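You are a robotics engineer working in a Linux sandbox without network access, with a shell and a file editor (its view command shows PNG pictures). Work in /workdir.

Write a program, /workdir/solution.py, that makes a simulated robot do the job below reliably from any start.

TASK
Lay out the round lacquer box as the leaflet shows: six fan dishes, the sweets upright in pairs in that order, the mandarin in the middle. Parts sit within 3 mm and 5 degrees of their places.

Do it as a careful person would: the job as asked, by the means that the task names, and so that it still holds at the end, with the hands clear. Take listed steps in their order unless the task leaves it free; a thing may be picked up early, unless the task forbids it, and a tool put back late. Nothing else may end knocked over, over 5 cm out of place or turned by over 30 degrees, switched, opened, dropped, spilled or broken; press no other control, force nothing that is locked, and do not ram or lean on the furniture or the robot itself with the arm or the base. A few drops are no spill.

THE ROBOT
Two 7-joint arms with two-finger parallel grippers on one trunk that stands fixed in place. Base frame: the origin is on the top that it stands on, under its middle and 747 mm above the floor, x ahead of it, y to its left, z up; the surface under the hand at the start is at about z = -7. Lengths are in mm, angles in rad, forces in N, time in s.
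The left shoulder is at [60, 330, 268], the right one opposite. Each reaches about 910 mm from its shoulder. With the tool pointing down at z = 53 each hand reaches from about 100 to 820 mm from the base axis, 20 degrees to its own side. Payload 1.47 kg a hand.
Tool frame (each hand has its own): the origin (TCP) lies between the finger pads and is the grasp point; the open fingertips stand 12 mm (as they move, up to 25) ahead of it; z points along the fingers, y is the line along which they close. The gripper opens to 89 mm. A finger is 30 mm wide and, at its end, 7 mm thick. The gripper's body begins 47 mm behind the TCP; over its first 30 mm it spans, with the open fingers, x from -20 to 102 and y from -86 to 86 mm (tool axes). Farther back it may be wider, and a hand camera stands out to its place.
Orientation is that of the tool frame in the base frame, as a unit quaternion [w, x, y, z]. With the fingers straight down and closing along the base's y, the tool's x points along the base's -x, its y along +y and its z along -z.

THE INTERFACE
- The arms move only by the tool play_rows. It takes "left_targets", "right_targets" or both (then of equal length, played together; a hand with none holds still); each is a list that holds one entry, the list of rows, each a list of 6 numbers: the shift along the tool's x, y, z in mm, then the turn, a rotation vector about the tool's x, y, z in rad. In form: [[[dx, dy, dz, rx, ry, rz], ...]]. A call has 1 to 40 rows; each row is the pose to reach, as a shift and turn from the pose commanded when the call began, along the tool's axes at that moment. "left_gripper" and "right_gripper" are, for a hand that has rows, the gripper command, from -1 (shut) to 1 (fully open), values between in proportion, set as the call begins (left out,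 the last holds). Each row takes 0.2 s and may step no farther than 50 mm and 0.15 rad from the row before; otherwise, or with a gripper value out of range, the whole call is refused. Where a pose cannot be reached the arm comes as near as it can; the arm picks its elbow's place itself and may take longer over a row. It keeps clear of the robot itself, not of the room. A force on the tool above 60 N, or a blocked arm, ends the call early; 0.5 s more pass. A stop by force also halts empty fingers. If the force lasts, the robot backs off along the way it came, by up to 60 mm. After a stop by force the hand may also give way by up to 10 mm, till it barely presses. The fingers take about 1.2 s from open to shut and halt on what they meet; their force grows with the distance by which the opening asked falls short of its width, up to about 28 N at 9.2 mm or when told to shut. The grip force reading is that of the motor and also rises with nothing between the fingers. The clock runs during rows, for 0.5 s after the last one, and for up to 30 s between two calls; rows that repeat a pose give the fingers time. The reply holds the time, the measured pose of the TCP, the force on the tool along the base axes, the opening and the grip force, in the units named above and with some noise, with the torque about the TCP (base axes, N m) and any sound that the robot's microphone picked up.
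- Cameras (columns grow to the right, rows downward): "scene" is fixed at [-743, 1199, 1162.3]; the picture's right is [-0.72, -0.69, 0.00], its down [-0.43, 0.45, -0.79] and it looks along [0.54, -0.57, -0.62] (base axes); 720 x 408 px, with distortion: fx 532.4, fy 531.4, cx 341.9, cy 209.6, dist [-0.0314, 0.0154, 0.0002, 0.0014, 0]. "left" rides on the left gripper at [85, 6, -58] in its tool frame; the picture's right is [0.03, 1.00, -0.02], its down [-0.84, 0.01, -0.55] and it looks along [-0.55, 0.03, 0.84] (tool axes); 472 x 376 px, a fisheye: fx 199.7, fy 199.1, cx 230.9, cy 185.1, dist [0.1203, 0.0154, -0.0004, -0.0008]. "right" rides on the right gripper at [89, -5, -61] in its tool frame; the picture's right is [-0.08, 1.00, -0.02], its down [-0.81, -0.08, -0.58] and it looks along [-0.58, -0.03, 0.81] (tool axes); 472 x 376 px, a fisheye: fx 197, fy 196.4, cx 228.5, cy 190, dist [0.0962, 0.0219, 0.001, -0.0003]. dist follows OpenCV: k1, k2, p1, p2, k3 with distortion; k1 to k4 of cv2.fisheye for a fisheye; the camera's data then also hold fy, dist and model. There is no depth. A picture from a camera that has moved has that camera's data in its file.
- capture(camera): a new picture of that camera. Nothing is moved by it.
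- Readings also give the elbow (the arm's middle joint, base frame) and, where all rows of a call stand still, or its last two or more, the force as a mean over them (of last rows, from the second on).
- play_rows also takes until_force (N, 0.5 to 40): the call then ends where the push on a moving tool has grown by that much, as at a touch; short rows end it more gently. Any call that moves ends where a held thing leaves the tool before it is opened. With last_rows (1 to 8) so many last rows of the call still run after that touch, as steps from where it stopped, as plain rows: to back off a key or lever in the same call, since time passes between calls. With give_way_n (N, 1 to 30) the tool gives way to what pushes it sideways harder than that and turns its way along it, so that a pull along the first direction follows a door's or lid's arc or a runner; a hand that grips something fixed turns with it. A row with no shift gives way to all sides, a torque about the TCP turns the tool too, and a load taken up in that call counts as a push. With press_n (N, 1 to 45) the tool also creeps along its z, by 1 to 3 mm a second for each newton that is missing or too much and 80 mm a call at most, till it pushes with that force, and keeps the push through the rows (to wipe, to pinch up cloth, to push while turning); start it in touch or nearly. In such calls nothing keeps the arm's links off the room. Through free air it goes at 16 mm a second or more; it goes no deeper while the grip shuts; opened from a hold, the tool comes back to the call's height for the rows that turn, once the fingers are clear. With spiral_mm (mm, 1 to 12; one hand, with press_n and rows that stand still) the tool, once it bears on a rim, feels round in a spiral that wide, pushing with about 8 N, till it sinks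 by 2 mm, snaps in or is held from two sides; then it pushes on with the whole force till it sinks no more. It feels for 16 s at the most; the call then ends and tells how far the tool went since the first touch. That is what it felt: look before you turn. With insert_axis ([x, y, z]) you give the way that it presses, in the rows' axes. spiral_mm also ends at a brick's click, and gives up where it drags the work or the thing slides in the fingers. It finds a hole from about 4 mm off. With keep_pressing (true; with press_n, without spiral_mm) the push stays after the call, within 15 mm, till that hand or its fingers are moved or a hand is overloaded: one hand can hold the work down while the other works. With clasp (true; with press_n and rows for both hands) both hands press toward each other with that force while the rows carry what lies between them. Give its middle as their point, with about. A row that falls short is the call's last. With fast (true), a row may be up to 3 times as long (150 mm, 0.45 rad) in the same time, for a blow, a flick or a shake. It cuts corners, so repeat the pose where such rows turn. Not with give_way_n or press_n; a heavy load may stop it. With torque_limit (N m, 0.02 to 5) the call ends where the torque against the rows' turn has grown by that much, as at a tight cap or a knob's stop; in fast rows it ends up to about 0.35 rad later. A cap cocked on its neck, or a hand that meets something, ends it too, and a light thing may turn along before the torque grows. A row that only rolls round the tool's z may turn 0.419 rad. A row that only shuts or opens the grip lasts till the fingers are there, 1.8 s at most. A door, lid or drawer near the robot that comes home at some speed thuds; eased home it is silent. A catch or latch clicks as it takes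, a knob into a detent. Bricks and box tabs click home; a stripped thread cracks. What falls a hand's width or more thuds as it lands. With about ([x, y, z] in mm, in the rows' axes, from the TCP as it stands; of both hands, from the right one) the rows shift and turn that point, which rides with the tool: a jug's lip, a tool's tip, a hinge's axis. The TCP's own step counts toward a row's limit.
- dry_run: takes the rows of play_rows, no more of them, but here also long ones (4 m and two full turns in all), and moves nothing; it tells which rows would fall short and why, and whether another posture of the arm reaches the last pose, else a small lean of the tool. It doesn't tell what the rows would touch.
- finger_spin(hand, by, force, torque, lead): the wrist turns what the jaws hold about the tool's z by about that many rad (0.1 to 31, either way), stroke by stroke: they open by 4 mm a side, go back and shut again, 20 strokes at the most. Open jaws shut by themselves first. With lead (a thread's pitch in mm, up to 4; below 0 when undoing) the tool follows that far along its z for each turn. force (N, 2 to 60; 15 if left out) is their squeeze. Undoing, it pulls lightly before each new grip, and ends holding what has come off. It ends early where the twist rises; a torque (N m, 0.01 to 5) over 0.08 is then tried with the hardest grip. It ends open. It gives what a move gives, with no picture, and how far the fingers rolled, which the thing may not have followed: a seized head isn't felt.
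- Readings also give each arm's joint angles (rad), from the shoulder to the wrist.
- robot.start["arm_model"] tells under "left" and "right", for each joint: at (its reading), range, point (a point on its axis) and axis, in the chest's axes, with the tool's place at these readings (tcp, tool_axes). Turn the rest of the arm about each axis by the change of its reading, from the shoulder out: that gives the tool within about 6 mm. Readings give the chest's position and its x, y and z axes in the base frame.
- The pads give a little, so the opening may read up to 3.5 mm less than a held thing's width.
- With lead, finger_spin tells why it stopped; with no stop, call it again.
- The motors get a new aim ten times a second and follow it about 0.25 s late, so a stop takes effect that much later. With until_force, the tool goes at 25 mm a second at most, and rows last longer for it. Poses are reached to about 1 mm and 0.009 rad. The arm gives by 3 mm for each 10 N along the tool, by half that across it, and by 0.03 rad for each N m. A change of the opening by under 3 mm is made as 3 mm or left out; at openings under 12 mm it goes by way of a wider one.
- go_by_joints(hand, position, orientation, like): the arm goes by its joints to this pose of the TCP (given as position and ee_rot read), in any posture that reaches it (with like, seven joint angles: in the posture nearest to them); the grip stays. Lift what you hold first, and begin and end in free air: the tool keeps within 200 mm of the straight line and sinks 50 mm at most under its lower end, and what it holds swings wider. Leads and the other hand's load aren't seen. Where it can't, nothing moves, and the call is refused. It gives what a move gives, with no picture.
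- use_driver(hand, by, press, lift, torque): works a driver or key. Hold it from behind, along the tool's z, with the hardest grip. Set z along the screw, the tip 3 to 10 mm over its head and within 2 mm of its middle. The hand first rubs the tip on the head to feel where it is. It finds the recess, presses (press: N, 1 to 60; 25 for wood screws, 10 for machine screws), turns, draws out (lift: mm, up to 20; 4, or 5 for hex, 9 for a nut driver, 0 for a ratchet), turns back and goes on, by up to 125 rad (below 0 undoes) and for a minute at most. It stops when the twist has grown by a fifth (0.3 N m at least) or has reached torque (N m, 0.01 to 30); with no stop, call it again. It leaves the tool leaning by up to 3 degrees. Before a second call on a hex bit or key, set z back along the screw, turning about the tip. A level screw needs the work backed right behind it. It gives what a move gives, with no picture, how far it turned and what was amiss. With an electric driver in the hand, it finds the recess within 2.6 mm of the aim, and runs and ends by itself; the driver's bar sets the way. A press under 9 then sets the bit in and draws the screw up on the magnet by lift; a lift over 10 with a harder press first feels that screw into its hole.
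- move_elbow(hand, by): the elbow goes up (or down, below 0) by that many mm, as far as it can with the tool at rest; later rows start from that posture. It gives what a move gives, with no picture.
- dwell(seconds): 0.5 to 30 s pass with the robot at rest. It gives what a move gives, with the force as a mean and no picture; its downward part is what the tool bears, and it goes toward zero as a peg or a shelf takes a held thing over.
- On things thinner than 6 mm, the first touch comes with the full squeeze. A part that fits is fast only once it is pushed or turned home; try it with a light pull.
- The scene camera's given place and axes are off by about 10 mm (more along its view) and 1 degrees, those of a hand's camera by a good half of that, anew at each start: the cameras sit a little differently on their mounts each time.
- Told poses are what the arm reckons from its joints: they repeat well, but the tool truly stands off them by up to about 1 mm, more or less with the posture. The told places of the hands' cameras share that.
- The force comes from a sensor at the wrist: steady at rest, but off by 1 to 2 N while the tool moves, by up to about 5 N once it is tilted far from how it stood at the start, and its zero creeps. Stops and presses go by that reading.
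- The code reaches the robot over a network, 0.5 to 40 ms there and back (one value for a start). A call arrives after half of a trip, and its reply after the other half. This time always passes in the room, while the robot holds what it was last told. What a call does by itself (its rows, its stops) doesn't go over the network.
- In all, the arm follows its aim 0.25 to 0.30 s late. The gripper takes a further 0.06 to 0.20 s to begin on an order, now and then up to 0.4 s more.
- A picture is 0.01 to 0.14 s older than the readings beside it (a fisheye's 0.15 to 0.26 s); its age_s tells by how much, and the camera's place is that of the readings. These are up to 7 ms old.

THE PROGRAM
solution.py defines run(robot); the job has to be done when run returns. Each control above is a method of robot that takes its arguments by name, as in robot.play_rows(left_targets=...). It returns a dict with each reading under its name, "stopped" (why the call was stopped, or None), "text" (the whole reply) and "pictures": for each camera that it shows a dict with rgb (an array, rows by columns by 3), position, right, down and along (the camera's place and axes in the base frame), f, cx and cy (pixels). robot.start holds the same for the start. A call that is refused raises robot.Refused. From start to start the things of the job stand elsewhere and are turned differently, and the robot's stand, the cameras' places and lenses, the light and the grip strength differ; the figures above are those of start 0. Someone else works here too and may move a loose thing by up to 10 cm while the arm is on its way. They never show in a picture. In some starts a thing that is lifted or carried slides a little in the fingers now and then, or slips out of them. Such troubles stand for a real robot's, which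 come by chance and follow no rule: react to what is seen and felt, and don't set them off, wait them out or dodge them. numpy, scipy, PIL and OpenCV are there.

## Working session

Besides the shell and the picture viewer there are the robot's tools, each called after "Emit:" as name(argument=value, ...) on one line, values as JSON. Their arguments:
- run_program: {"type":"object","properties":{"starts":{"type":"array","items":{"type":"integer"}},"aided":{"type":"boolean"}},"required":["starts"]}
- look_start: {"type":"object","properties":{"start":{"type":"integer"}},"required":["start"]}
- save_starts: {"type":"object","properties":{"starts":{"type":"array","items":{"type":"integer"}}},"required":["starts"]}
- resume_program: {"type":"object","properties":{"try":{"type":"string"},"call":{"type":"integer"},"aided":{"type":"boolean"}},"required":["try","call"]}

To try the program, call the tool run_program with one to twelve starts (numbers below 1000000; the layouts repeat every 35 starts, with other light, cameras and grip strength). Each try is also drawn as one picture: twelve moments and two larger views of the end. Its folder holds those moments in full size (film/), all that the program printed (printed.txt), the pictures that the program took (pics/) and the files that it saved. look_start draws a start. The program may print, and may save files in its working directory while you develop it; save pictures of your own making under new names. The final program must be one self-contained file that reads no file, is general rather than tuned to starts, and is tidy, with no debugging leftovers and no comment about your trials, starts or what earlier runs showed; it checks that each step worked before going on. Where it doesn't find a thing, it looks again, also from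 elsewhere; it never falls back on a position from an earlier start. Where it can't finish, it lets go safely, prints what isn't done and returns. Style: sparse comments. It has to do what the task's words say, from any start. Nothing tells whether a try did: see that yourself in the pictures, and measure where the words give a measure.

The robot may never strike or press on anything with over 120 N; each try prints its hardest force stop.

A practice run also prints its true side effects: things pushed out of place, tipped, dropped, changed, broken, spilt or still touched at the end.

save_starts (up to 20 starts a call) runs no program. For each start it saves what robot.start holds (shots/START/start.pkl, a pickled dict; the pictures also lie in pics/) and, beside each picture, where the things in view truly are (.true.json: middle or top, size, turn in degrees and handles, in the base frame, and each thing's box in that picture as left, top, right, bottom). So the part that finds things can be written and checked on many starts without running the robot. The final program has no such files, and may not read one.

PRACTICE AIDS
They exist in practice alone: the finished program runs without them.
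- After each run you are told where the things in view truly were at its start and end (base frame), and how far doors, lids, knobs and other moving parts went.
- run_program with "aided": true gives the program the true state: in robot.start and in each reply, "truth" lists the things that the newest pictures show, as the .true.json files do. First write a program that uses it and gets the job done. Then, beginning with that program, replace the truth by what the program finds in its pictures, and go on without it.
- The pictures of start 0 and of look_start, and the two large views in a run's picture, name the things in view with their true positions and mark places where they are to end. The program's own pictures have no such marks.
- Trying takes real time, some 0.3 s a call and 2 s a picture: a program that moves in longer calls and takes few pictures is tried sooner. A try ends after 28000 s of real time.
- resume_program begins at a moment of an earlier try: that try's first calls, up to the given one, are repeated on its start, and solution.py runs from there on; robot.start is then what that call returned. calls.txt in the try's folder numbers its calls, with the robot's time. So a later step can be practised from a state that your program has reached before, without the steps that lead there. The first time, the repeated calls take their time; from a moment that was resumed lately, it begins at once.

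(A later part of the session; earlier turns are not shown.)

```bash
cd /workdir && cat src/e_hand.py src/h_job.py | head -c 29500
```

```text
SHOULDER = np.array([60.0, 330.0, 268.0])
FULLY_OPEN = 88.7
HIGH = 330.0


def tool_axes(yaw, tilt):
    yaw, tilt = np.broadcast_arrays(yaw, tilt)
    out, c, s = unit(yaw), np.cos(tilt)[..., None], np.sin(tilt)[..., None]
    return np.stack([s * UP - c * out, np.cross(UP, out), -s * out - c * UP], -1)


def raised(poses, by):
    return poses + np.asarray(by, float)[..., None] * [0, 0, 1, 0, 0]


def at_height(poses, height):
    return raised(poses, height - poses[..., 2])


class Hand:
    """One arm. Rows count from the pose last commanded, so that pose is tracked as `aim`."""

    def __init__(self, robot, name):
        self.robot, self.name = robot, name
        self.side = 1 if name == "left" else -1
        self.base = SHOULDER * [1, self.side, 0]
        self.table, self.wood, self.mount_error = -5.0, np.zeros(2), np.zeros(6)
        self.stalled = False
        self.read(robot.start)
        self.aim, self.aim_axes = self.position, self.axes
        position, axes = camera_place(robot.start["pictures"][name])
        self.mount = self.axes.T @ (position - self.position), self.axes.T @ axes
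        self.rest = self.overhead(1.1, 400)

    def read(self, reply):
        self.position, self.force, self.joints, turn = (
            np.array(reply[f"{self.name}_{key}"], float) for key in ("position", "force", "joint angles", "ee_rot"))
        self.axes = Rotation.from_quat(np.roll(turn, -1)).as_matrix()
        self.opening, self.grip = reply[f"{self.name}_width"], reply[f"{self.name}_finger_force"]
        self.clamps = self.grip > 8 and self.opening > 1.5
        return reply["stopped"]

    @property
    def pose(self):
        wrist = np.pi + self.side * self.joints[6]
        roll = wrist + wrapped(bearing(self.aim_axes[:, 1]) - np.pi / 2 - bearing(self.aim - self.base) - wrist)
        return np.r_[self.aim - self.table * UP, roll, np.arctan2(self.aim_axes[2, 0], -self.aim_axes[2, 2])]

    @property
    def contorted(self):
        return self.stalled or abs(self.joints[2]) > 1.4 or abs(self.joints[4]) > 1.5 or self.joints[5] < 0

    def yaw(self, poses):
        return bearing(poses[..., :3] - self.base) + poses[..., 3]

    def frame(self, poses):
        return tool_axes(self.yaw(poses), poses[..., 4])

    def carried(self, poses, points):
        """Where points of the tool frame are at each pose."""
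        return poses[..., None, :3] + points @ np.swapaxes(self.frame(poses), -1, -2)

    def poses(self, places, yaws, tilt):
        rolls = (yaws - bearing(places - self.base)) % (2 * np.pi)
        return np.concatenate([places, np.stack(np.broadcast_arrays(rolls, tilt), -1)], -1)

    def to_polar(self, poses):
        offset = poses[..., :3] - self.base
        return np.concatenate([np.stack([span(offset), bearing(offset)], -1), poses[..., 2:]], -1)

    def from_polar(self, polar):
        return np.concatenate([(self.base + polar[..., :1] * unit(polar[..., 1]))[..., :2], polar[..., 2:]], -1)

    def overhead(self, outward, radius):
        return self.from_polar(np.array([radius, self.side * outward, HIGH, np.pi, 0.25]))

    def between(self, start, end, shares):
        """Poses on the way from start to end, which bends round the arm's base."""
        start, end = self.to_polar(start)[..., None, :], self.to_polar(end)[..., None, :]
        return self.from_polar(start + np.reshape(shares, (-1, 1)) * (end - start))

    def effort(self, start, end, step=45.0):
        """How many rows the way takes at full speed."""
        start, end = self.to_polar(start), self.to_polar(end)
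        out, round_, up, roll, tilt = np.moveaxis(end - start, -1, 0)
        length = np.sqrt(out ** 2 + (round_ * np.maximum(start[..., 0], end[..., 0])) ** 2 + up ** 2)
        return np.maximum(length / step, np.hypot(round_ + roll, tilt) / 0.13)

    def strain(self, poses):
        """A cost that grows as the arm folds up, stretches out, runs out of roll or straightens its wrist."""
        ahead = self.frame(poses)[..., 2]
        flange = poses[..., :3] - 247 * ahead - self.base - SHOULDER * UP
        out, up = span(flange) - 76, flange[..., 2]
        reach = np.hypot(out, up)
        forearm = np.arctan2(up, out) - np.arccos(np.minimum((reach ** 2 + 186 ** 2) / (702 * reach), 1)) - 0.22
        ahead = turned(ahead, -bearing(flange))
        bend = ahead[..., 0] * np.sin(forearm) - ahead[..., 2] * np.cos(forearm) + np.abs(ahead[..., 1]) / 2
        overruns = ((139 - out) / 20, (146 - reach) / 5, (reach - 600) / 20, (np.abs(poses[..., 3] - np.pi) - 2.85) / 0.07, (0.22 - bend) / 0.15)
        return sum(excess(overrun) ** 2 for overrun in overruns)

    def rows(self, poses):
        """Poses as rows, with turns that run on smoothly beyond half a circle."""
        shifts = (poses[:, :3] + self.table * UP - self.aim) @ self.aim_axes
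        turns = np.r_[np.zeros((1, 3)), Rotation.from_matrix(self.aim_axes.T @ self.frame(poses)).as_rotvec()]
        for before, turn in zip(turns, turns[1:]):
            turn += 2 * np.pi * normalised(turn) * round((before - turn) @ normalised(turn) / (2 * np.pi))
        return np.c_[shifts, turns[1:]]

    def targets(self, rows):
        return {f"{self.name}_targets": [rows.tolist()]}

    def out_of_reach(self, path):
        """The first pose on a path that the arm would not reach, or None."""
        legs = [(a, b, self.effort(a, b)) for a, b in zip([self.pose] + path, path) if self.effort(a, b) > 0.01]
        stride = max(3.0, sum(effort for _, _, effort in legs) / (40 - len(legs)))
        poses = [self.between(a, b, np.linspace(0, 1, int(effort / stride) + 2)[1:]) for a, b, effort in legs]
        poses = np.concatenate(poses or [[self.pose]])
        rows = self.rows(poses)
        within_a_turn = np.logical_and.accumulate(np.linalg.norm(rows[:, 3:], axis=1) < 5.4)
        short = re.search(r"fall short: row (\d+)", self.robot.dry_run(**self.targets(rows[within_a_turn]))["text"])
        return poses[int(short[1]) - 1] if short else None

    def move(self, goal, step=45.0, **guard):
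        """Ease over to a pose. Returns why the arm did not get there, or None."""
        effort = self.effort(self.pose, goal, step)
        if effort > 22:
            return self.move(self.between(self.pose, goal, 0.5)[0], step, **guard) or self.move(goal, step, **guard)
        rows = np.arange(int(effort) + 3) + 0.5
        speeds = np.minimum(2, np.minimum(rows, rows[::-1]))
        poses = self.between(self.pose, goal, np.r_[np.cumsum(speeds) / speeds.sum(), 1])
        reply = self.robot.play_rows(**self.targets(self.rows(poses)), **guard)
        stopped = self.read(reply)
        self.aim, self.aim_axes = goal[:3] + self.table * UP, self.frame(goal)
        miss, twist = self.position - self.aim, Rotation.from_matrix(self.aim_axes.T @ self.axes).as_rotvec()
        if not stopped and np.linalg.norm(np.r_[miss, 100 * twist]) > (2.5 if "out of reach" in reply["text"] else 12):
            stopped, self.stalled = "the arm fell short", True
        trust = 1.0 if stopped else 0.4 if step <= 15 else 0.15
        self.aim, self.aim_axes = self.aim + trust * miss, self.aim_axes @ Rotation.from_rotvec(trust * twist).as_matrix()
        return stopped

    def follow(self, path, step=45.0):
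        for start, goal in zip([self.pose] + path, path):
            stopped = self.effort(start, goal, 15.0) > 0.02 and self.move(goal, step)
            if stopped and "left the tool" in stopped and self.opening > 15 and self.feels_load():
                stopped = self.move(goal, step)
            if stopped:
                raise Trouble(stopped)

    def lower(self, goal, step, force=3.0):
        """Feel the way straight down to a pose. Returns how far above it the hand was stopped twice."""
        touch = np.inf
        while self.move(goal, step, until_force=force):
            self.aim, self.aim_axes = np.r_[goal[:2], self.position[2]], self.frame(goal)
            if touch - self.position[2] < 1:
                break
            touch = self.position[2]
        return self.position[2] - self.table - goal[2]

    def wait(self, **order):
        return self.read(self.robot.play_rows(**self.targets(np.zeros((2, 6))), **order))

    def open_to(self, opening):
        self.wait(**{f"{self.name}_gripper": float(np.clip(2 * opening / FULLY_OPEN - 1, -1, 1))})

    def settle_at(self, opening):
        """Set the jaws and wait till they are at rest: they bounce on soft things."""
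        self.open_to(opening)
        for _ in range(5):
            before = self.opening
            if not self.wait() and abs(self.opening - before) < 0.5:
                break

    def loads(self):
        """Several readings of the grip force, as a soft thing does not show in every one."""
        for _ in range(5):
            yield self.grip
            self.wait()

    def feels_load(self):
        return any(load >= 0.25 for load in self.loads())

    def pinch(self, opening, force):
        """Close on a soft thing bit by bit, as a firm or fast grip dents it. Returns the opening asked."""
        for tight in opening - 0.45 * np.arange(6):
            self.open_to(tight + 3.8)
            self.settle_at(tight)
            if np.mean(list(self.loads())) > force:
                break
        return tight

    def straighten(self):
        """Bring the elbow back over the line from the shoulder to the hand."""
        pose, self.stalled = self.to_polar(self.pose), False
        like = [-self.side * pose[1], -0.4, 0.0, 2.2, 0.0, 1.2, self.side * (pose[3] - np.pi)]
        turn = np.roll(Rotation.from_matrix(self.aim_axes).as_quat(), 1)
        self.read(self.robot.go_by_joints(hand=self.name, position=self.aim.tolist(), orientation=turn.tolist(),
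                                          like=np.array(like).tolist()))

    def look(self):
        return View(self.robot.capture(camera=self.name)["pictures"][self.name], self)


FINAL_SLACK, KNOCKED = 1.9, 6.0


class Job:
    def __init__(self, robot):
        self.robot = robot
        self.troubles = Trouble, robot.Refused
        self.hands = [Hand(robot, "right"), Hand(robot, "left")]
        self.scene = Scene()
        self.planner = Planner(self.scene, self.hands)
        self.hand = self.hands[0]
        self.holding, self.pinch_force = None, 0.3
        self.hints, self.box_lost = {}, False

    def use(self, hand):
        """Only one hand works at a time; the other waits out of the way."""
        if hand is not self.hand:
            self.go(self.hand.rest)
        self.hand = hand
        if hand.contorted:
            self.straighten()

    def straighten(self):
        self.go(self.hand.overhead(-0.5, 360))
        with suppress(self.robot.Refused):
            self.hand.straighten()

    def go(self, goal):
        self.hand.follow(self.planner.approach(self.hand, goal))

    def open_to(self, opening):
        """The jaws do not move by less than 3 mm, so small changes go by way of a wider opening."""
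        change = opening - self.hand.opening
        if 0.8 < change < 3 and opening < FULLY_OPEN:
            self.hand.settle_at(opening + 5)
        if not -1.5 < change < 0.8:
            self.hand.open_to(opening)

    # Looking

    def look_from(self, poses, costs, opening=FULLY_OPEN):
        """A picture from the cheapest of these poses that the hand reaches."""
        hand, refused = self.hand, []
        for _ in range(10):
            pose = poses[np.argmin(costs + self.planner.misgiving(hand, poses, refused, 3.0))]
            if hand.out_of_reach(self.planner.approach(hand, pose) + [raised(pose, 15)]) is None:
                self.go(pose)
                self.open_to(opening)
                return hand.look()
            refused.append((hand, pose, 4.0))
        raise Trouble("no viewpoint is in reach")

    def inspect(self, at, height, turn=0.0):
        """Two pictures from over a place, with the wrist rolled in between."""
        options = {hand: self.planner.viewpoints(hand, at, height, turn) for hand in self.hands}
        self.use(min(options, key=lambda hand: np.sort(options[hand][1])[:6].mean() + 0.5 * (hand is not self.hand)))
        poses, costs = options[self.hand]
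        return [self.look_from(poses, costs + weight * np.abs(np.abs(poses[:, 3] - self.hand.pose[3]) - apart))
                for apart, weight in ((0.0, 0.1), (2.0, 2.0))]

    def survey(self, turn):
        """Pictures of the whole table from high up."""
        views = []
        for hand in self.hands:
            self.use(hand)
            self.go(hand.rest)
            self.open_to(FULLY_OPEN)
            for outward, radius in ((0.1 + turn, 400), (-0.85 + turn, 400), (-1.1 + turn, 240), (1.1, 400)):
                hand.follow([hand.overhead(outward, radius)])
                views.append(hand.look())
        return views

    def calibrate(self, hand):
        """Find how the hand's camera sits by looking at the box all round, and the table's height by touch."""
        self.use(hand)
        box = self.scene.box
        views = [self.look_from(*self.planner.stands(hand, np.array([[*box.at[:2], *stand]])))
                 for stand in ((180, 2.8, 0.25), (100, 0.8, 0), (100, 2.3, 0), (100, 3.9, 0), (100, 5.5, 0), (170, 4.6, 0.3))]
        for scale in (1.0, 1.06, 0.94):
            at = find_box(views, scale)
            error, box, _ = fit_mount(views, np.zeros(6), Box(box.at if at is None else at, -np.pi / 2, scale), 6, (18, 12, 8, 4))
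            box, _ = best_fit(seek_box(views, box, box_lines(box), range(-28, 29, 4)))
            error, box, share = fit_mount(views, error, box, 6, (3, 2))
            if share > 0.7:
                break
        else:
            raise Trouble("the box could not be measured")
        hand.table = self.feel_table(box)
        hand.mount_error, box, _ = fit_mount(views, error, replace(box, at=box.at * [1, 1, 0]), 0.02, (3, 2, 2))
        self.scene.box = replace(box, yaw=wrapped(box.yaw + np.pi / 2, SIXTH) - np.pi / 2)

    def feel_table(self, box):
        """The table's height in the base frame, from a light touch on the floor of the box."""
        hand, opening = self.hand, 16.0
        reach = BOX_FLOOR * box.scale + tip_ahead(opening)
        places = [box.place(key) for key in PLACES["mandarin"] + PLACES["dish"]]
        poses = np.array([[*place.at + tip_ahead(opening) * UP, np.pi, 0] for place in places])
        for touch in poses[np.argsort(self.planner.risk(hand, poses, opening) + (np.arange(7) > 0))]:
            if hand.out_of_reach(self.planner.approach(hand, raised(touch, 70)) + [raised(touch, -6)]) is None:
                break
        else:
            return self.hands[0].table
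        self.go(raised(touch, 70))
        self.open_to(opening)
        hand.follow([raised(touch, 26)])
        if hand.lower(raised(touch, 4), 3.0) < 2:
            hand.lower(raised(touch, -6), 0.6)
        table = hand.position[2] - reach
        hand.follow([raised(touch, 70)])
        if abs(table - hand.table - box.at[2]) > 4.5:
            raise Trouble("the box was not felt where it was seen")
        return table

    def prepare(self, attempt):
        scene, views = self.scene, self.survey(0.07 * attempt)
        at = find_box(views)
        if at is None:
            raise Trouble("the box was not found")
        scene.box, scene.tray, scene.things = Box(at, -np.pi / 2, 1.0), None, []
        for hand in self.hands:
            hand.wood = wood_chroma([view for view in views if view.hand is hand], scene.box)
        scene.tray = find_tray(views, scene.box)
        scene.room = Room(views, scene.covered)
        self.hands.sort(key=lambda hand: span(at - hand.base))
        for hand in self.hands:
            self.calibrate(hand)
        scene.first_yaw = scene.box.yaw
        for view in views:
            view.correct(view.hand.mount_error)
        self.map_table(views if span(scene.box.at - at) < 15 else self.survey(0.0))
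        scene.detect(self.inspect(scene.tray.at, 240), SWEETS, scene.tray.at, 170)

    def find_box(self, turn=0.0):
        views = self.inspect(self.scene.box.at, 210, turn)
        if not self.scene.locate_box(views):
            raise Trouble("the box was lost from sight")
        self.box_lost = False
        return views

    def map_table(self, views):
        """Find the tray, the parts that stand on the table and the room around them."""
        scene = self.scene
        scene.tray = find_tray(views, scene.box) or scene.tray
        if scene.tray is None:
            raise Trouble("the tray was not found")
        for kind in ("dish", "mandarin"):
            scene.detect(views, [kind], scene.box.at, 650)
        for dish in scene.loose("dish"):
            if dish.belief < 0.8:
                scene.detect(self.inspect(dish.at, 270), ["dish"], dish.at, 30)
        scene.things = [thing for thing in scene.things if thing.kind != "dish" or thing.belief > 0.66]
        scene.room = Room(views, scene.covered)

    def examine(self, guess, eye):
        """Look from above and from all round at what may be a missing part."""
        self.use(min(self.hands, key=lambda hand: stretch(hand, guess.at) + 0.5 * (hand is not self.hand)))
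        hand, planner = self.hand, self.planner
        poses, costs = planner.viewpoints(hand, guess.at, 175, 0.0)
        views = [self.look_from(poses, costs + hand.effort(poses, hand.pose) / 8)]
        height = self.scene.floor(guess.at) + (62 if guess.kind in SWEETS else 100)
        for roll in sorted((0.8, 2.35, 3.9, 5.5), reverse=hand.pose[3] > np.pi):
            views.append(self.look_from(*planner.stands(hand, np.array([[*guess.at[:2], height, roll, 0.0]]))))
        self.scene.confirm(views, guess, eye)

    def recognise(self, views, kind, around, reach):
        """Check the known parts around a place, then examine what else is there. True if one of this kind was found."""
        scene, kinds = self.scene, [kind]
        for thing in scene.parts(around, None, min(reach, 110)):
            if not scene.track(views, thing) and not self.measure(thing, self.hand.pose, FULLY_OPEN):
                scene.things.remove(thing)
                kinds.append(thing.kind)
        missing = len(scene.unseen([kind]))
        for sought in dict.fromkeys(kinds):
            tried = []
            for guess in scene.guesses(views, sought, around, reach):
                if scene.unseen([sought]) and len(tried) < 3 and all(span(guess.at - at) > 15 for at in tried):
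                    tried.append(guess.at)
                    self.examine(guess, best_views(views, guess.at)[0].position)
        return len(scene.unseen([kind])) < missing

    def search(self, kind, attempt):
        """Look for a part where it may have got to, then in the box, on the tray and over the whole table."""
        scene, searched = self.scene, []
        for at in (*self.hints.pop(kind, ()), scene.box.at, scene.tray.at):
            at = scene.box.at if scene.in_box(at) else at
            if all(span(at - other) > 40 for other in searched):
                searched.append(at)
                views = self.find_box(attempt) if scene.in_box(at) else self.inspect(at, 220 + 5 * (attempt % 5), attempt)
                if self.recognise(views, kind, at, 170):
                    return
        views = self.survey(0.07 * (attempt % 4))
        self.map_table(views)
        if scene.unseen([kind]) and self.recognise(views, kind, scene.box.at, 700):
            scene.room = Room(views, scene.covered)

    def lose(self, thing, *places):
        """Forget a part, so that it is looked for and examined at these places."""
        self.scene.things.remove(thing)
        self.hints[thing.kind] = places

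    def follow_box(self, views, held=()):
        if not self.scene.track_box(views, held):
            self.box_lost = True
            raise Trouble("the box is not where it was")

    def measure(self, thing, near, opening):
        """Measure a part and its neighbours from straight above, with the hand near a pose. False if it is gone."""
        scene, hand, views = self.scene, self.hand, []
        poses, costs = self.planner.viewpoints(hand, thing.at, 175, hand.yaw(near))
        for wish in (hand.effort(poses, near) / 8, 2 * np.abs(np.abs(poses[:, 3] - near[3]) - 1.6)):
            views.append(self.look_from(poses, costs + wish, opening))
            if scene.in_box(thing.at):
                self.follow_box(views, [thing])
            for other in sorted(scene.parts(thing.at, thing, 65), key=lambda other: other.kind != "dish"):
                scene.track(views, other)
            if scene.track(views, thing):
                return True
        return False

    # Moving things

    def choose(self, moves):
        """The cheapest of the moves that the arm can make."""
        planner, refused = self.planner, []
        for _ in range(min(len(moves), 16)):
            move = min(moves, key=lambda m: m.cost + np.sum(planner.misgiving(m.hand, np.array([m.pick, m.put]), refused)))
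            moves.remove(move)
            self.use(move.hand)
            short = move.hand.out_of_reach(planner.whole_way(move))
            if short is None:
                planner.failed += refused
                return move
            refused.append((move.hand, move.end_near(short), 4.0))
        planner.failed, planner.cramp_limit = planner.failed + refused if refused else [], CRAMPED
        self.straighten()
        raise Trouble("no grasp is in reach")

    def close_in(self, thing, near, opening):
        if not self.measure(thing, near, opening):
            self.lose(thing, thing.at)
            raise Trouble(f"the {thing.kind} is not where it was")

    def reach_down(self, move, pose, opening):
        """Bring the fingers down beside a part."""
        self.go(raised(pose, 35))
        self.open_to(opening)
        if self.hand.lower(pose, 2.0) > (3.5 if move.is_push else 2.5):
            self.lose(move.thing, move.thing.at)
            raise Trouble(f"the fingers met something beside the {move.thing.kind}")

    def take(self, move):
        """Look at the part and grip it. False if the move has to be planned anew."""
        hand, thing, grasp, was = move.hand, move.thing, move.grasp, replace(move.thing)
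        self.close_in(thing, move.pick, move.opening)
        yaw = hand.yaw(move.pick) + thing.yaw - was.yaw
        (pick,), (opening,), (cost,) = self.planner.picks(hand, thing, grasp, np.array([yaw]))
        if span(thing.at - was.at) > 8 or abs(pick[3] - move.pick[3]) > 0.2 or cost > move.cost + 2:
            return False
        self.reach_down(move, pick, opening)
        if thing.kind in SWEETS:
            tight = hand.pinch(grasp.tight, self.pinch_force + 0.25 * bool(move.rolled))
            grasp = replace(move.rolled or grasp, tight=tight, loose=max(grasp.loose, tight + 3.1))
        else:
            hand.settle_at(grasp.tight)
        aside = turned(pick[:3] + hand.table * UP - hand.position, -yaw) * [1, 0, 1]
        self.holding = replace(move, pick=pick, grasp=replace(grasp, offset=grasp.offset + aside))
        if not -7 < hand.opening - grasp.width < 3 or thing.kind == "dish" and not hand.clamps:
            raise Trouble(f"the {thing.kind} is not squarely in the fingers")
        return True

    def carry(self, move):
        """Bring the part over its target. Returns the move as it now has to end."""
        planner, hand, thing, grasp, target = self.planner, move.hand, move.thing, move.grasp, move.target
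        hand.follow(planner.carry_route(hand, thing, grasp, hand.pose, move.put), 30.0)
        if target.place is not None:
            self.follow_box([hand.look()], [grasp.held(thing, hand.pose[:3], hand.yaw(hand.pose))])
            target = self.scene.target(target.place)
        puts, costs = planner.puts(hand, thing, grasp, target)
        put = puts[np.argmin(costs + 10 * (puts[:, 3] - move.put[3]) ** 2)]
        hand.follow([at_height(put, hand.pose[2])], 15.0)
        return replace(move, target=target, put=put)

    def seat(self, move, asides, slack):
        """Lower a part till it bears, trying a little aside where it or a finger catches on an edge."""
        hand = self.hand
        above = hand.lower(raised(move.put, 16), 3.0) + 16
        for aside in [[0, 0]] + asides if above < 24 else []:
            goal = move.put + np.r_[turned(np.r_[aside, 0], move.target.yaw), 0, 0]
            if any(aside):
                hand.follow([raised(hand.pose, 3), raised(goal, above + 3)], 5.0)
            above = hand.lower(raised(goal, -2), 1.2) - 2
            if move.thing.kind == "dish" and not hand.clamps:
                raise Trouble("the dish has slipped out")
            if above < slack:
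                return
        raise Trouble(f"the {move.thing.kind} does not go into its place")

    def release_in_dish(self, grasp, scale):
        """Open far enough to free a sweet, but not so far that the dish hangs on the backs of the fingers."""
        hand, room = self.hand, (DISH_OUTER - DISH_INNER - 2 * DISH_WALL) * scale - 2 * PLATE_THICK - 1.1
        for _ in range(3):
            hand.settle_at(grasp.loose)
            if grasp.width < hand.opening < room:
                return
            hand.settle_at(min(grasp.tight, hand.opening - 3))
        hand.settle_at(grasp.loose)

    def set_down(self, move):
        """Lower the part and let it go. False if it may have slipped out before that."""
        hand, thing, grasp, place = move.hand, move.thing, move.grasp, move.target.place
        if not place:
            self.seat(move, [], 24 if thing.tipped else 10)
        elif thing.kind == "dish":
            self.seat(move, [[0, 1.3], [0, -1.3], [1.2, 0], [-1.2, 0]], 3.5)
        else:
            self.seat(move, [[-0.9, -0.9 * place[1]], [0.9, -0.9 * place[1]]], 4.5)
        if thing.kind in SWEETS:
            hand.move(at_height(hand.pose, hand.position[2] - hand.table + 1.3), 2.0)
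        was_held = hand.feels_load()
        if place and thing.kind in SWEETS:
            self.release_in_dish(grasp, thing.scale)
        else:
            hand.settle_at(grasp.loose + 1)
        self.holding, left = None, grasp.held(thing, hand.pose[:3], hand.yaw(hand.pose))
        thing.at, thing.yaw, thing.place = np.r_[left.at[:2], move.target.at[2]], left.yaw, place
        self.withdraw()
        return was_held

    def withdraw(self):
        hand, pose = self.hand, self.hand.pose
        hand.move(raised(pose, 14), 4.0)
        hand.follow([raised(pose, HOVER)])

    def transfer(self, move):
        thing = move.thing
        if self.take(move):
            origin, was_astray = thing.at, self.scene.astray(thing)
            was_held = self.set_down(self.carry(self.holding))
            if not was_astray and not self.measure(thing, self.hand.pose, self.hand.opening):
                self.pinch_force = min(self.pinch_force + 0.15, 0.9)
                self.lose(thing, origin, thing.at)
                raise Trouble(f"the {thing.kind} has not arrived")
            if was_astray or not was_held:
                self.lose(thing, thing.at, origin)

    def push(self, move):
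        hand, sweet, was = move.hand, move.thing, move.thing.at
        self.close_in(sweet, move.pick, move.opening)
        target = self.scene.target(sweet.place) if sweet.place else move.target
        start, end, rest = self.planner.push_poses(hand, sweet, move.grasp, target, hand.yaw(move.pick))
        if span(sweet.at - was) < 3 and rest < span(sweet.at - target.at) - 0.2:
            self.reach_down(move, start, move.opening)
            if hand.move(end, 1.2):
                hand.move(end, 1.2)
            hand.move(raised(hand.between(end, start, 1.5 / span(end - start))[0], 12), 4.0)
            hand.follow([raised(end, HOVER)])
            sweet.at = move.grasp.held(sweet, end[:3], hand.yaw(end)).at
            if sweet.tipped:
                self.lose(sweet, sweet.at)
            else:
                self.close_in(sweet, move.pick, move.opening)

    def turn_box(self, move):
        """Turn the box on the spot by one of its dishes, and ease that dish back to the middle of its play."""
        scene, hand, dish, turn = self.scene, move.hand, move.thing, move.target.yaw - move.thing.yaw
        if not self.take(move):
            return
        grasp, self.holding, self.box_lost = self.holding.grasp, None, True
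        try:
            for pose in self.planner.arc(hand, dish, grasp, turn)[1:]:
                stopped = hand.move(pose, 15.0)
                scene.move_box(replace(scene.box, yaw=scene.box.yaw + wrapped(hand.yaw(hand.pose) + grasp.turn - dish.yaw)))
                if stopped or not hand.clamps:
                    raise Trouble("the box does not turn with its dish")
            self.follow_box([hand.look()], [dish])
            hand.move(at_height(grasp.poses(hand, dish.at, dish.yaw - grasp.turn), hand.pose[2]), 2.0)
        finally:
            hand.settle_at(grasp.loose + 1)
        self.withdraw()
        self.find_box()
        self.close_in(dish, self.hand.pose, FULLY_OPEN)

    def miss(self, key):
        """How far the part at a place is off, in mm; a dish's turn counts 3 mm to 5 degrees."""
        thing, target = self.scene.placed(key), self.scene.target(key)
        turn = np.degrees(abs(wrapped(thing.yaw - target.yaw))) if thing.kind == "dish" else 0
        return max(span(thing.at - target.at), 0.6 * turn)

    def let_go(self):
        """Put
```

```bash
cd /workdir && sed -n '/def let_go/,$p' src/h_job.py; cat src/f_scene.py
```

```text
    def let_go(self):
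        """Put whatever may be held back where it came from, or else down, and draw the hand up."""
        hand, move, self.holding = self.hand, self.holding, None
        if move:
            places = move.thing.at, hand.pose[:3]
            self.lose(move.thing, *(places if hand.feels_load() else places[::-1]))
            if hand.clamps or move.thing.kind != "dish":
                with suppress(*self.troubles):
                    if span(hand.pose - move.pick) > 3:
                        hand.follow(self.planner.carry_route(hand, move.thing, move.grasp, hand.pose, move.pick), 30.0)
                hand.lower(at_height(hand.pose, move.pick[2]), 1.5)
            hand.settle_at(max(move.grasp.loose, hand.opening + 3))
        above = hand.to_polar(at_height(hand.pose, max(hand.pose[2], 90)))
        for outward in (0, 15, 40, 80, -40):
            if not hand.move(hand.from_polar(above + [outward, 0, 0, 0, 0]), 15.0):
                break

    def wrong(self, kind, slack):
        """The places that need work. Each correction of a part makes the next one less worth while."""
        tolerance = max(slack, 2.2 if kind == "dish" else 1.6 if kind == "mandarin" else 1.2)
        return [key for key in PLACES[kind] if not self.scene.placed(key)
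                or self.miss(key) > tolerance + 0.35 * self.scene.placed(key).corrections]

    def needed_turn(self, kind, keys):
        """Places right beside an arm's column are turned away from it; the box goes back before the mandarin."""
        scene, planner = self.scene, self.planner
        if scene.placed(()):
            return 0.0
        if kind == "mandarin":
            back = np.clip(wrapped(scene.first_yaw - scene.box.yaw), -2.6, 2.6)
            return back if abs(back) > 0.2 else 0.0
        if planner.cramp(scene.target(keys[0]).at) < planner.cramp_limit:
            return 0.0
        return planner.handy_turn(keys[:1] + [key for key in sum(PLACES.values(), []) if not scene.placed(key)])

    def make(self, moves):
        """Make the best of some moves; one that fails is less likely to be chosen again."""
        move = self.choose(moves)
        try:
            (self.transfer if not move.is_push else self.turn_box if move.thing.kind == "dish" else self.push)(move)
        except self.troubles:
            self.planner.failed.append((move.hand, move.end_near(move.hand.pose), 3.0))
            raise
        return move

    def rescue(self, thing):
        moves = self.planner.rescues(thing)
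        if moves:
            move = self.make(moves)
            self.planner.failed.append((move.hand, move.pick, 1.5))
        else:
            self.lose(thing, thing.at)

    def advance(self, kind, keys, attempt):
        """One move towards having parts of this kind at these places."""
        scene, planner = self.scene, self.planner
        askew = next((scene.placed(key) for key in keys if scene.placed(key)), None)
        if not askew and not scene.loose(kind):
            return self.search(kind, attempt)
        keys = [askew.place] if askew else [key for key in keys if planner.cramp(scene.target(key).at) < planner.cramp_limit] or keys
        turn, targets = self.needed_turn(kind, keys), [scene.target(key) for key in keys]
        moves = turn and (planner.box_turns(turn) or planner.box_turns(turn / 2))
        if askew and not moves:
            askew.corrections += 1
            moves = kind in SWEETS and planner.pushes(askew, targets[0])
            if not moves and kind in SWEETS and self.miss(askew.place) < 2.7:
                return self.measure(askew, self.hand.pose, self.hand.opening)
        return self.make(moves or planner.plan([askew] if askew else scene.loose(kind), targets))

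    def step(self, kind, slack, attempt):
        """See to whatever has been lost, has fallen or has been knocked aside, or else go on with this kind."""
        scene, kinds = self.scene, list(PLACES)
        self.hints = {lost: places for lost, places in self.hints.items() if scene.unseen([lost])}
        strays = [thing for thing in scene.things if scene.astray(thing)]
        knocked = [earlier for earlier in kinds[:kinds.index(kind)] if self.wrong(earlier, KNOCKED)]
        if self.box_lost:
            self.find_box(attempt)
        elif self.hints:
            self.search(next(iter(self.hints)), attempt)
        elif strays:
            self.rescue(max(strays, key=lambda thing: thing.at[2]))
        elif knocked:
            self.advance(knocked[0], self.wrong(knocked[0], KNOCKED), attempt)
        else:
            self.advance(kind, self.wrong(kind, slack), attempt)

    def succeeds(self, action, *arguments):
        try:
            action(*arguments)
            return True
        except self.troubles as trouble:
            print(f"Trying again: {trouble}")
            self.let_go()
            return False

    def fill(self, kind, slack=0.0):
        """Work until all places of this kind hold their part."""
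        for attempt in range(30 + 3 * len(PLACES[kind])):
            if self.wrong(kind, slack):
                self.succeeds(self.step, kind, slack, attempt)
        if not all(map(self.scene.placed, PLACES[kind])):
            raise Trouble(f"a {kind} could not be placed")

    def review(self):
        """Look closely at every part in the box. True if all are in their places."""
        scene = self.scene
        self.succeeds(self.find_box)
        for thing in sorted(scene.things, key=lambda thing: bearing(thing.at - scene.box.at)):
            thing.corrections = 0
            if thing.kind != "dish" and not self.box_lost:
                self.succeeds(self.close_in, thing, self.hand.pose, FULLY_OPEN)
        return not self.box_lost and not any(self.wrong(kind, FINAL_SLACK) for kind in PLACES)

    def lay_out(self):
        for hand in self.hands:
            hand.follow([at_height(hand.pose, HIGH), hand.rest])
        if not any(self.succeeds(self.prepare, attempt) for attempt in range(5)):
            raise Trouble("the set was not found")
        for kind in PLACES:
            self.fill(kind)
        for _ in range(3):
            if self.review():
                break
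            for kind in PLACES:
                self.fill(kind, FINAL_SLACK)


def run(robot):
    job = Job(robot)
    try:
        job.lay_out()
    except job.troubles as trouble:
        print(f"Giving up: {trouble}")
    with suppress(*job.troubles):
        job.let_go()
        job.go(job.hand.rest)
    for kind, keys in PLACES.items():
        wrong = [key for key in keys if not job.scene.placed(key) or job.miss(key) > 3]
        if wrong:
            print(f"Not done: {kind}, {len(wrong)} of {len(keys)} not in place")


class Scene:
    """What is known of the table: the box, the parts of the set, and the room around them."""

    def __init__(self):
        self.box = self.first_yaw = self.room = self.tray = None
        self.white = np.array([-0.15, 0.2])
        self.things = []

    def placed(self, key):
        return next((thing for thing in self.things if thing.place == key), None)

    def loose(self, kind):
        return [thing for thing in self.things if thing.kind == kind and thing.place is None]

    def dishes_in_box(self):
        return [thing for thing in self.things if thing.kind == "dish" and thing.place is not None]

    def unseen(self, kinds):
        """One entry for each part of these kinds whose whereabouts are not known."""
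        known = [thing.kind for thing in self.things]
        return [kind for kind in kinds for _ in range(len(PLACES[kind]) - known.count(kind))]

    def parts(self, near, without=None, reach=190):
        return [thing for thing in self.things if thing is not without and span(thing.at - near) < reach]

    def bodies(self, near, without=None, reach=190):
        return [body for body in (self.box, self.tray) if body] + self.parts(near, without, reach)

    def tray_gap(self, points):
        return self.tray.level_gap(points) if self.tray else np.full(points.shape[:-1], 999.0)

    def set_gap(self, points, without=None):
        """Level distance from the box and the parts."""
        gap = span(points - self.box.at) - BOX_RADIUS * self.box.scale
        for thing in self.things:
            if thing is not without:
                gap = np.minimum(gap, thing.distance(points * [1, 1, 0] + (thing.at[2] + 2) * UP))
        return gap

    def covered(self, points, margin=0.0):
        return np.min([self.set_gap(points), self.tray_gap(points), stand_gap(points * [1, 1, 0])], 0) < margin

    def in_box(self, at):
        return span(at - self.box.at) < BOX_RADIUS * self.box.scale

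    def astray(self, thing):
        """Whether a part has to go to a free spot before it can be put in its place."""
        off_limits = self.tray_gap(thing.at) > 0 if thing.kind in SWEETS else self.in_box(thing.at)
        return thing.place is None and (off_limits or thing.tipped or thing.at[2] > self.floor(thing.at) + 1)

    def floor(self, at):
        """The height at which a round thing stands at this place."""
        height = TRAY_FLOOR if self.tray_gap(at) < 0 else 0.0
        if self.in_box(at):
            height = BOX_FLOOR + DISH_FLOOR * (span(at - self.box.at) > DISH_INNER * self.box.scale)
        return height * self.box.scale

    def target(self, key):
        """A part in its place. A sweet's place lies halfway between what the box and its dish say."""
        target = self.box.place(key)
        dish = self.placed(key[:1]) if len(key) == 2 else None
        if dish:
            cell = self.box.place(key[:1])
            by_dish = dish.at + turned(target.at - cell.at, dish.yaw - cell.yaw)
            target.at[:2] = (target.at + by_dish)[:2] / 2
        return target

    def move_box(self, box):
        for thing in self.things:
            if self.in_box(thing.at):
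                thing.at = box.at + turned(thing.at - self.box.at, box.yaw - self.box.yaw)
                thing.yaw += box.yaw - self.box.yaw
        self.box = box

    def track_box(self, views, held=()):
        """Fit the box anew; False if it is not about where it was."""
        dishes = [dish for dish in self.dishes_in_box() if dish.place not in [thing.place for thing in held]]
        lines, past = box_lines(self.box, dishes), self.parts(self.box.at) + list(held)
        box, share = fit_box(views, self.box, lines, past)
        if share < 0.85:
            box, share = best_fit([(box, share + 0.02)] + seek_box(views, self.box, lines, (-6, -3, 0, 3, 6), past))
        if share > 0.6:
            self.move_box(box)
        return share > 0.6

    def locate_box(self, views):
        """Fit the box, also if it has been moved; its cells keep their numbers."""
        lines, fits = box_lines(self.box, self.dishes_in_box()), []
        for at in box_spots(views, self.box, lines):
            fits += seek_box(views, replace(self.box, at=at), lines, range(-24, 25, 4))
        box, share = best_fit(fits)
        if share > 0.5:
            self.move_box(box)
        return self.track_box(views)

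    def track(self, views, thing):
        """Fit a part anew; False if it is not about where it was."""
        past = self.bodies(thing.at, thing, 130)
        if thing.tipped:
            return True
        if thing.kind == "dish":
            fitted, share = fit_dish(views, thing, past, (3, 2) if thing.place else (8, 5, 3, 2.5))
            found = share > 0.65
        else:
            fitted, share = fit_round(views, thing, past)
            found = share > 0.58 and contrast(views, fitted) > 0.085 and colour_misfit(views, fitted, self.white) < 6
        if found:
            thing.at, thing.yaw = fitted.at, fitted.yaw
        return found

    def vacancy(self, kind, around, reach):
        """A test for the places around here at which there may be a further part of this kind."""
        known = [thing.at for thing in self.things if kind == "dish" or thing.kind != "dish"]

        def vacant(points):
            apart = np.min([span(points - at) for at in known] + [stand_gap(points + 20 * UP) + 15], 0)
            return (span(points - around) < reach + 10) & (apart > 18) & (points[..., 0] > 70) & (self.room.gap(points + 140 * UP) > 0)
        return vacant

    def detect(self, views, kinds, around, reach):
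        """Forget the loose parts of these kinds around a place, and find those that stand there afresh."""
        self.things = [thing for thing in self.things if thing.kind not in kinds or self.in_box(thing.at) or span(thing.at - around) > reach]
        scale, missing, vacant = self.box.scale, self.unseen(kinds), self.vacancy(kinds[0], around, reach)
        if "dish" in missing:
            self.things += find_dishes(views, scale, self.covered, vacant)[:len(missing)]
        elif missing:
            spots = find_rounds(views, missing, scale, around, reach + 40, self.floor, vacant)
            if len(missing) > 6 and len(spots) > 6:
                self.white = np.median([colours_of(views, fits[0])[1, :2] for fits in spots[:10]], 0)
            self.things += name_rounds(views, spots, self.white)

    def guesses(self, views, kind, around, reach):
        """What may be a missing part of this kind, however it lies; best first."""
        if kind == "dish":
            known = [thing for thing in self.things if thing.kind == kind]
            fits = [fit_dish(best_views(views, spot.at), spot, fallen=True) for spot in rim_spots(views, self.box.scale, around, reach, known)]
            return [dish for dish, share in sorted(fits, key=lambda fit: -fit[1]) if share > 0.65]
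        spots = find_rounds(views, [kind], self.box.scale, around, reach + 40, self.floor, self.vacancy(kind, around, reach), 0.2)
        costs = {thing: unlikeness(views, thing, self.white) for thing, in spots}
        return sorted((thing for thing in costs if costs[thing] < 7), key=costs.get)

    def confirm(self, views, guess, eye):
        """Fit a guess at any height on the line of sight to it, and keep it if it is what it seemed."""
        past, sight = self.bodies(guess.at, None, 130), (eye - guess.middle) / (eye - guess.middle)[2]
        guesses = [guess] + [replace(guess, at=guess.at + (height - guess.at[2]) * sight, up=UP) for height in range(0, 46, 5)]
        if guess.kind == "dish":
            thing, share = lie_of_dish(views, guesses[:8:2])
            if share > 0.6 and all(np.linalg.norm(thing.at - other.at) > 12 for other in self.things if other.kind == "dish"):
                self.adopt(thing, min(self.floor(thing.at), BOX_FLOOR * thing.scale), 0 if thing.tipped else 2.5)
            return
        thing, share = lie_of_round(views, guesses, past)
        floor, room = self.floor(thing.at), nearest_gap(past, thing.middle[None])[0]
        if share > 0.42 and room > 7 and thing.at[2] > floor - 3 and colour_misfit(views[:1], thing, self.white) < 4:
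            if thing.shape is BALL:
                thing = lie_of_ball(views, thing, past, thing.at[2] - floor - 1.3 * self.in_box(thing.at))
            elif thing.shape is COOKIE:
                thing = lie_of_cookie(views, thing, past, floor)
            self.adopt(thing, floor, 5.0)

    def adopt(self, thing, floor, doubt):
        """Take a part into the scene: on the floor if it is within doubt of that, and in a free place if it is near one."""
        if thing.lowest < floor + doubt:
            thing.at[2] += floor - thing.lowest
            misses = {key: span(self.target(key).at - thing.at) for key in PLACES[thing.kind] if not self.placed(key)}
            thing.place = min((key for key in misses if misses[key] < 28 and not thing.tipped), key=misses.get, default=None)
        self.things.append(thing)
```

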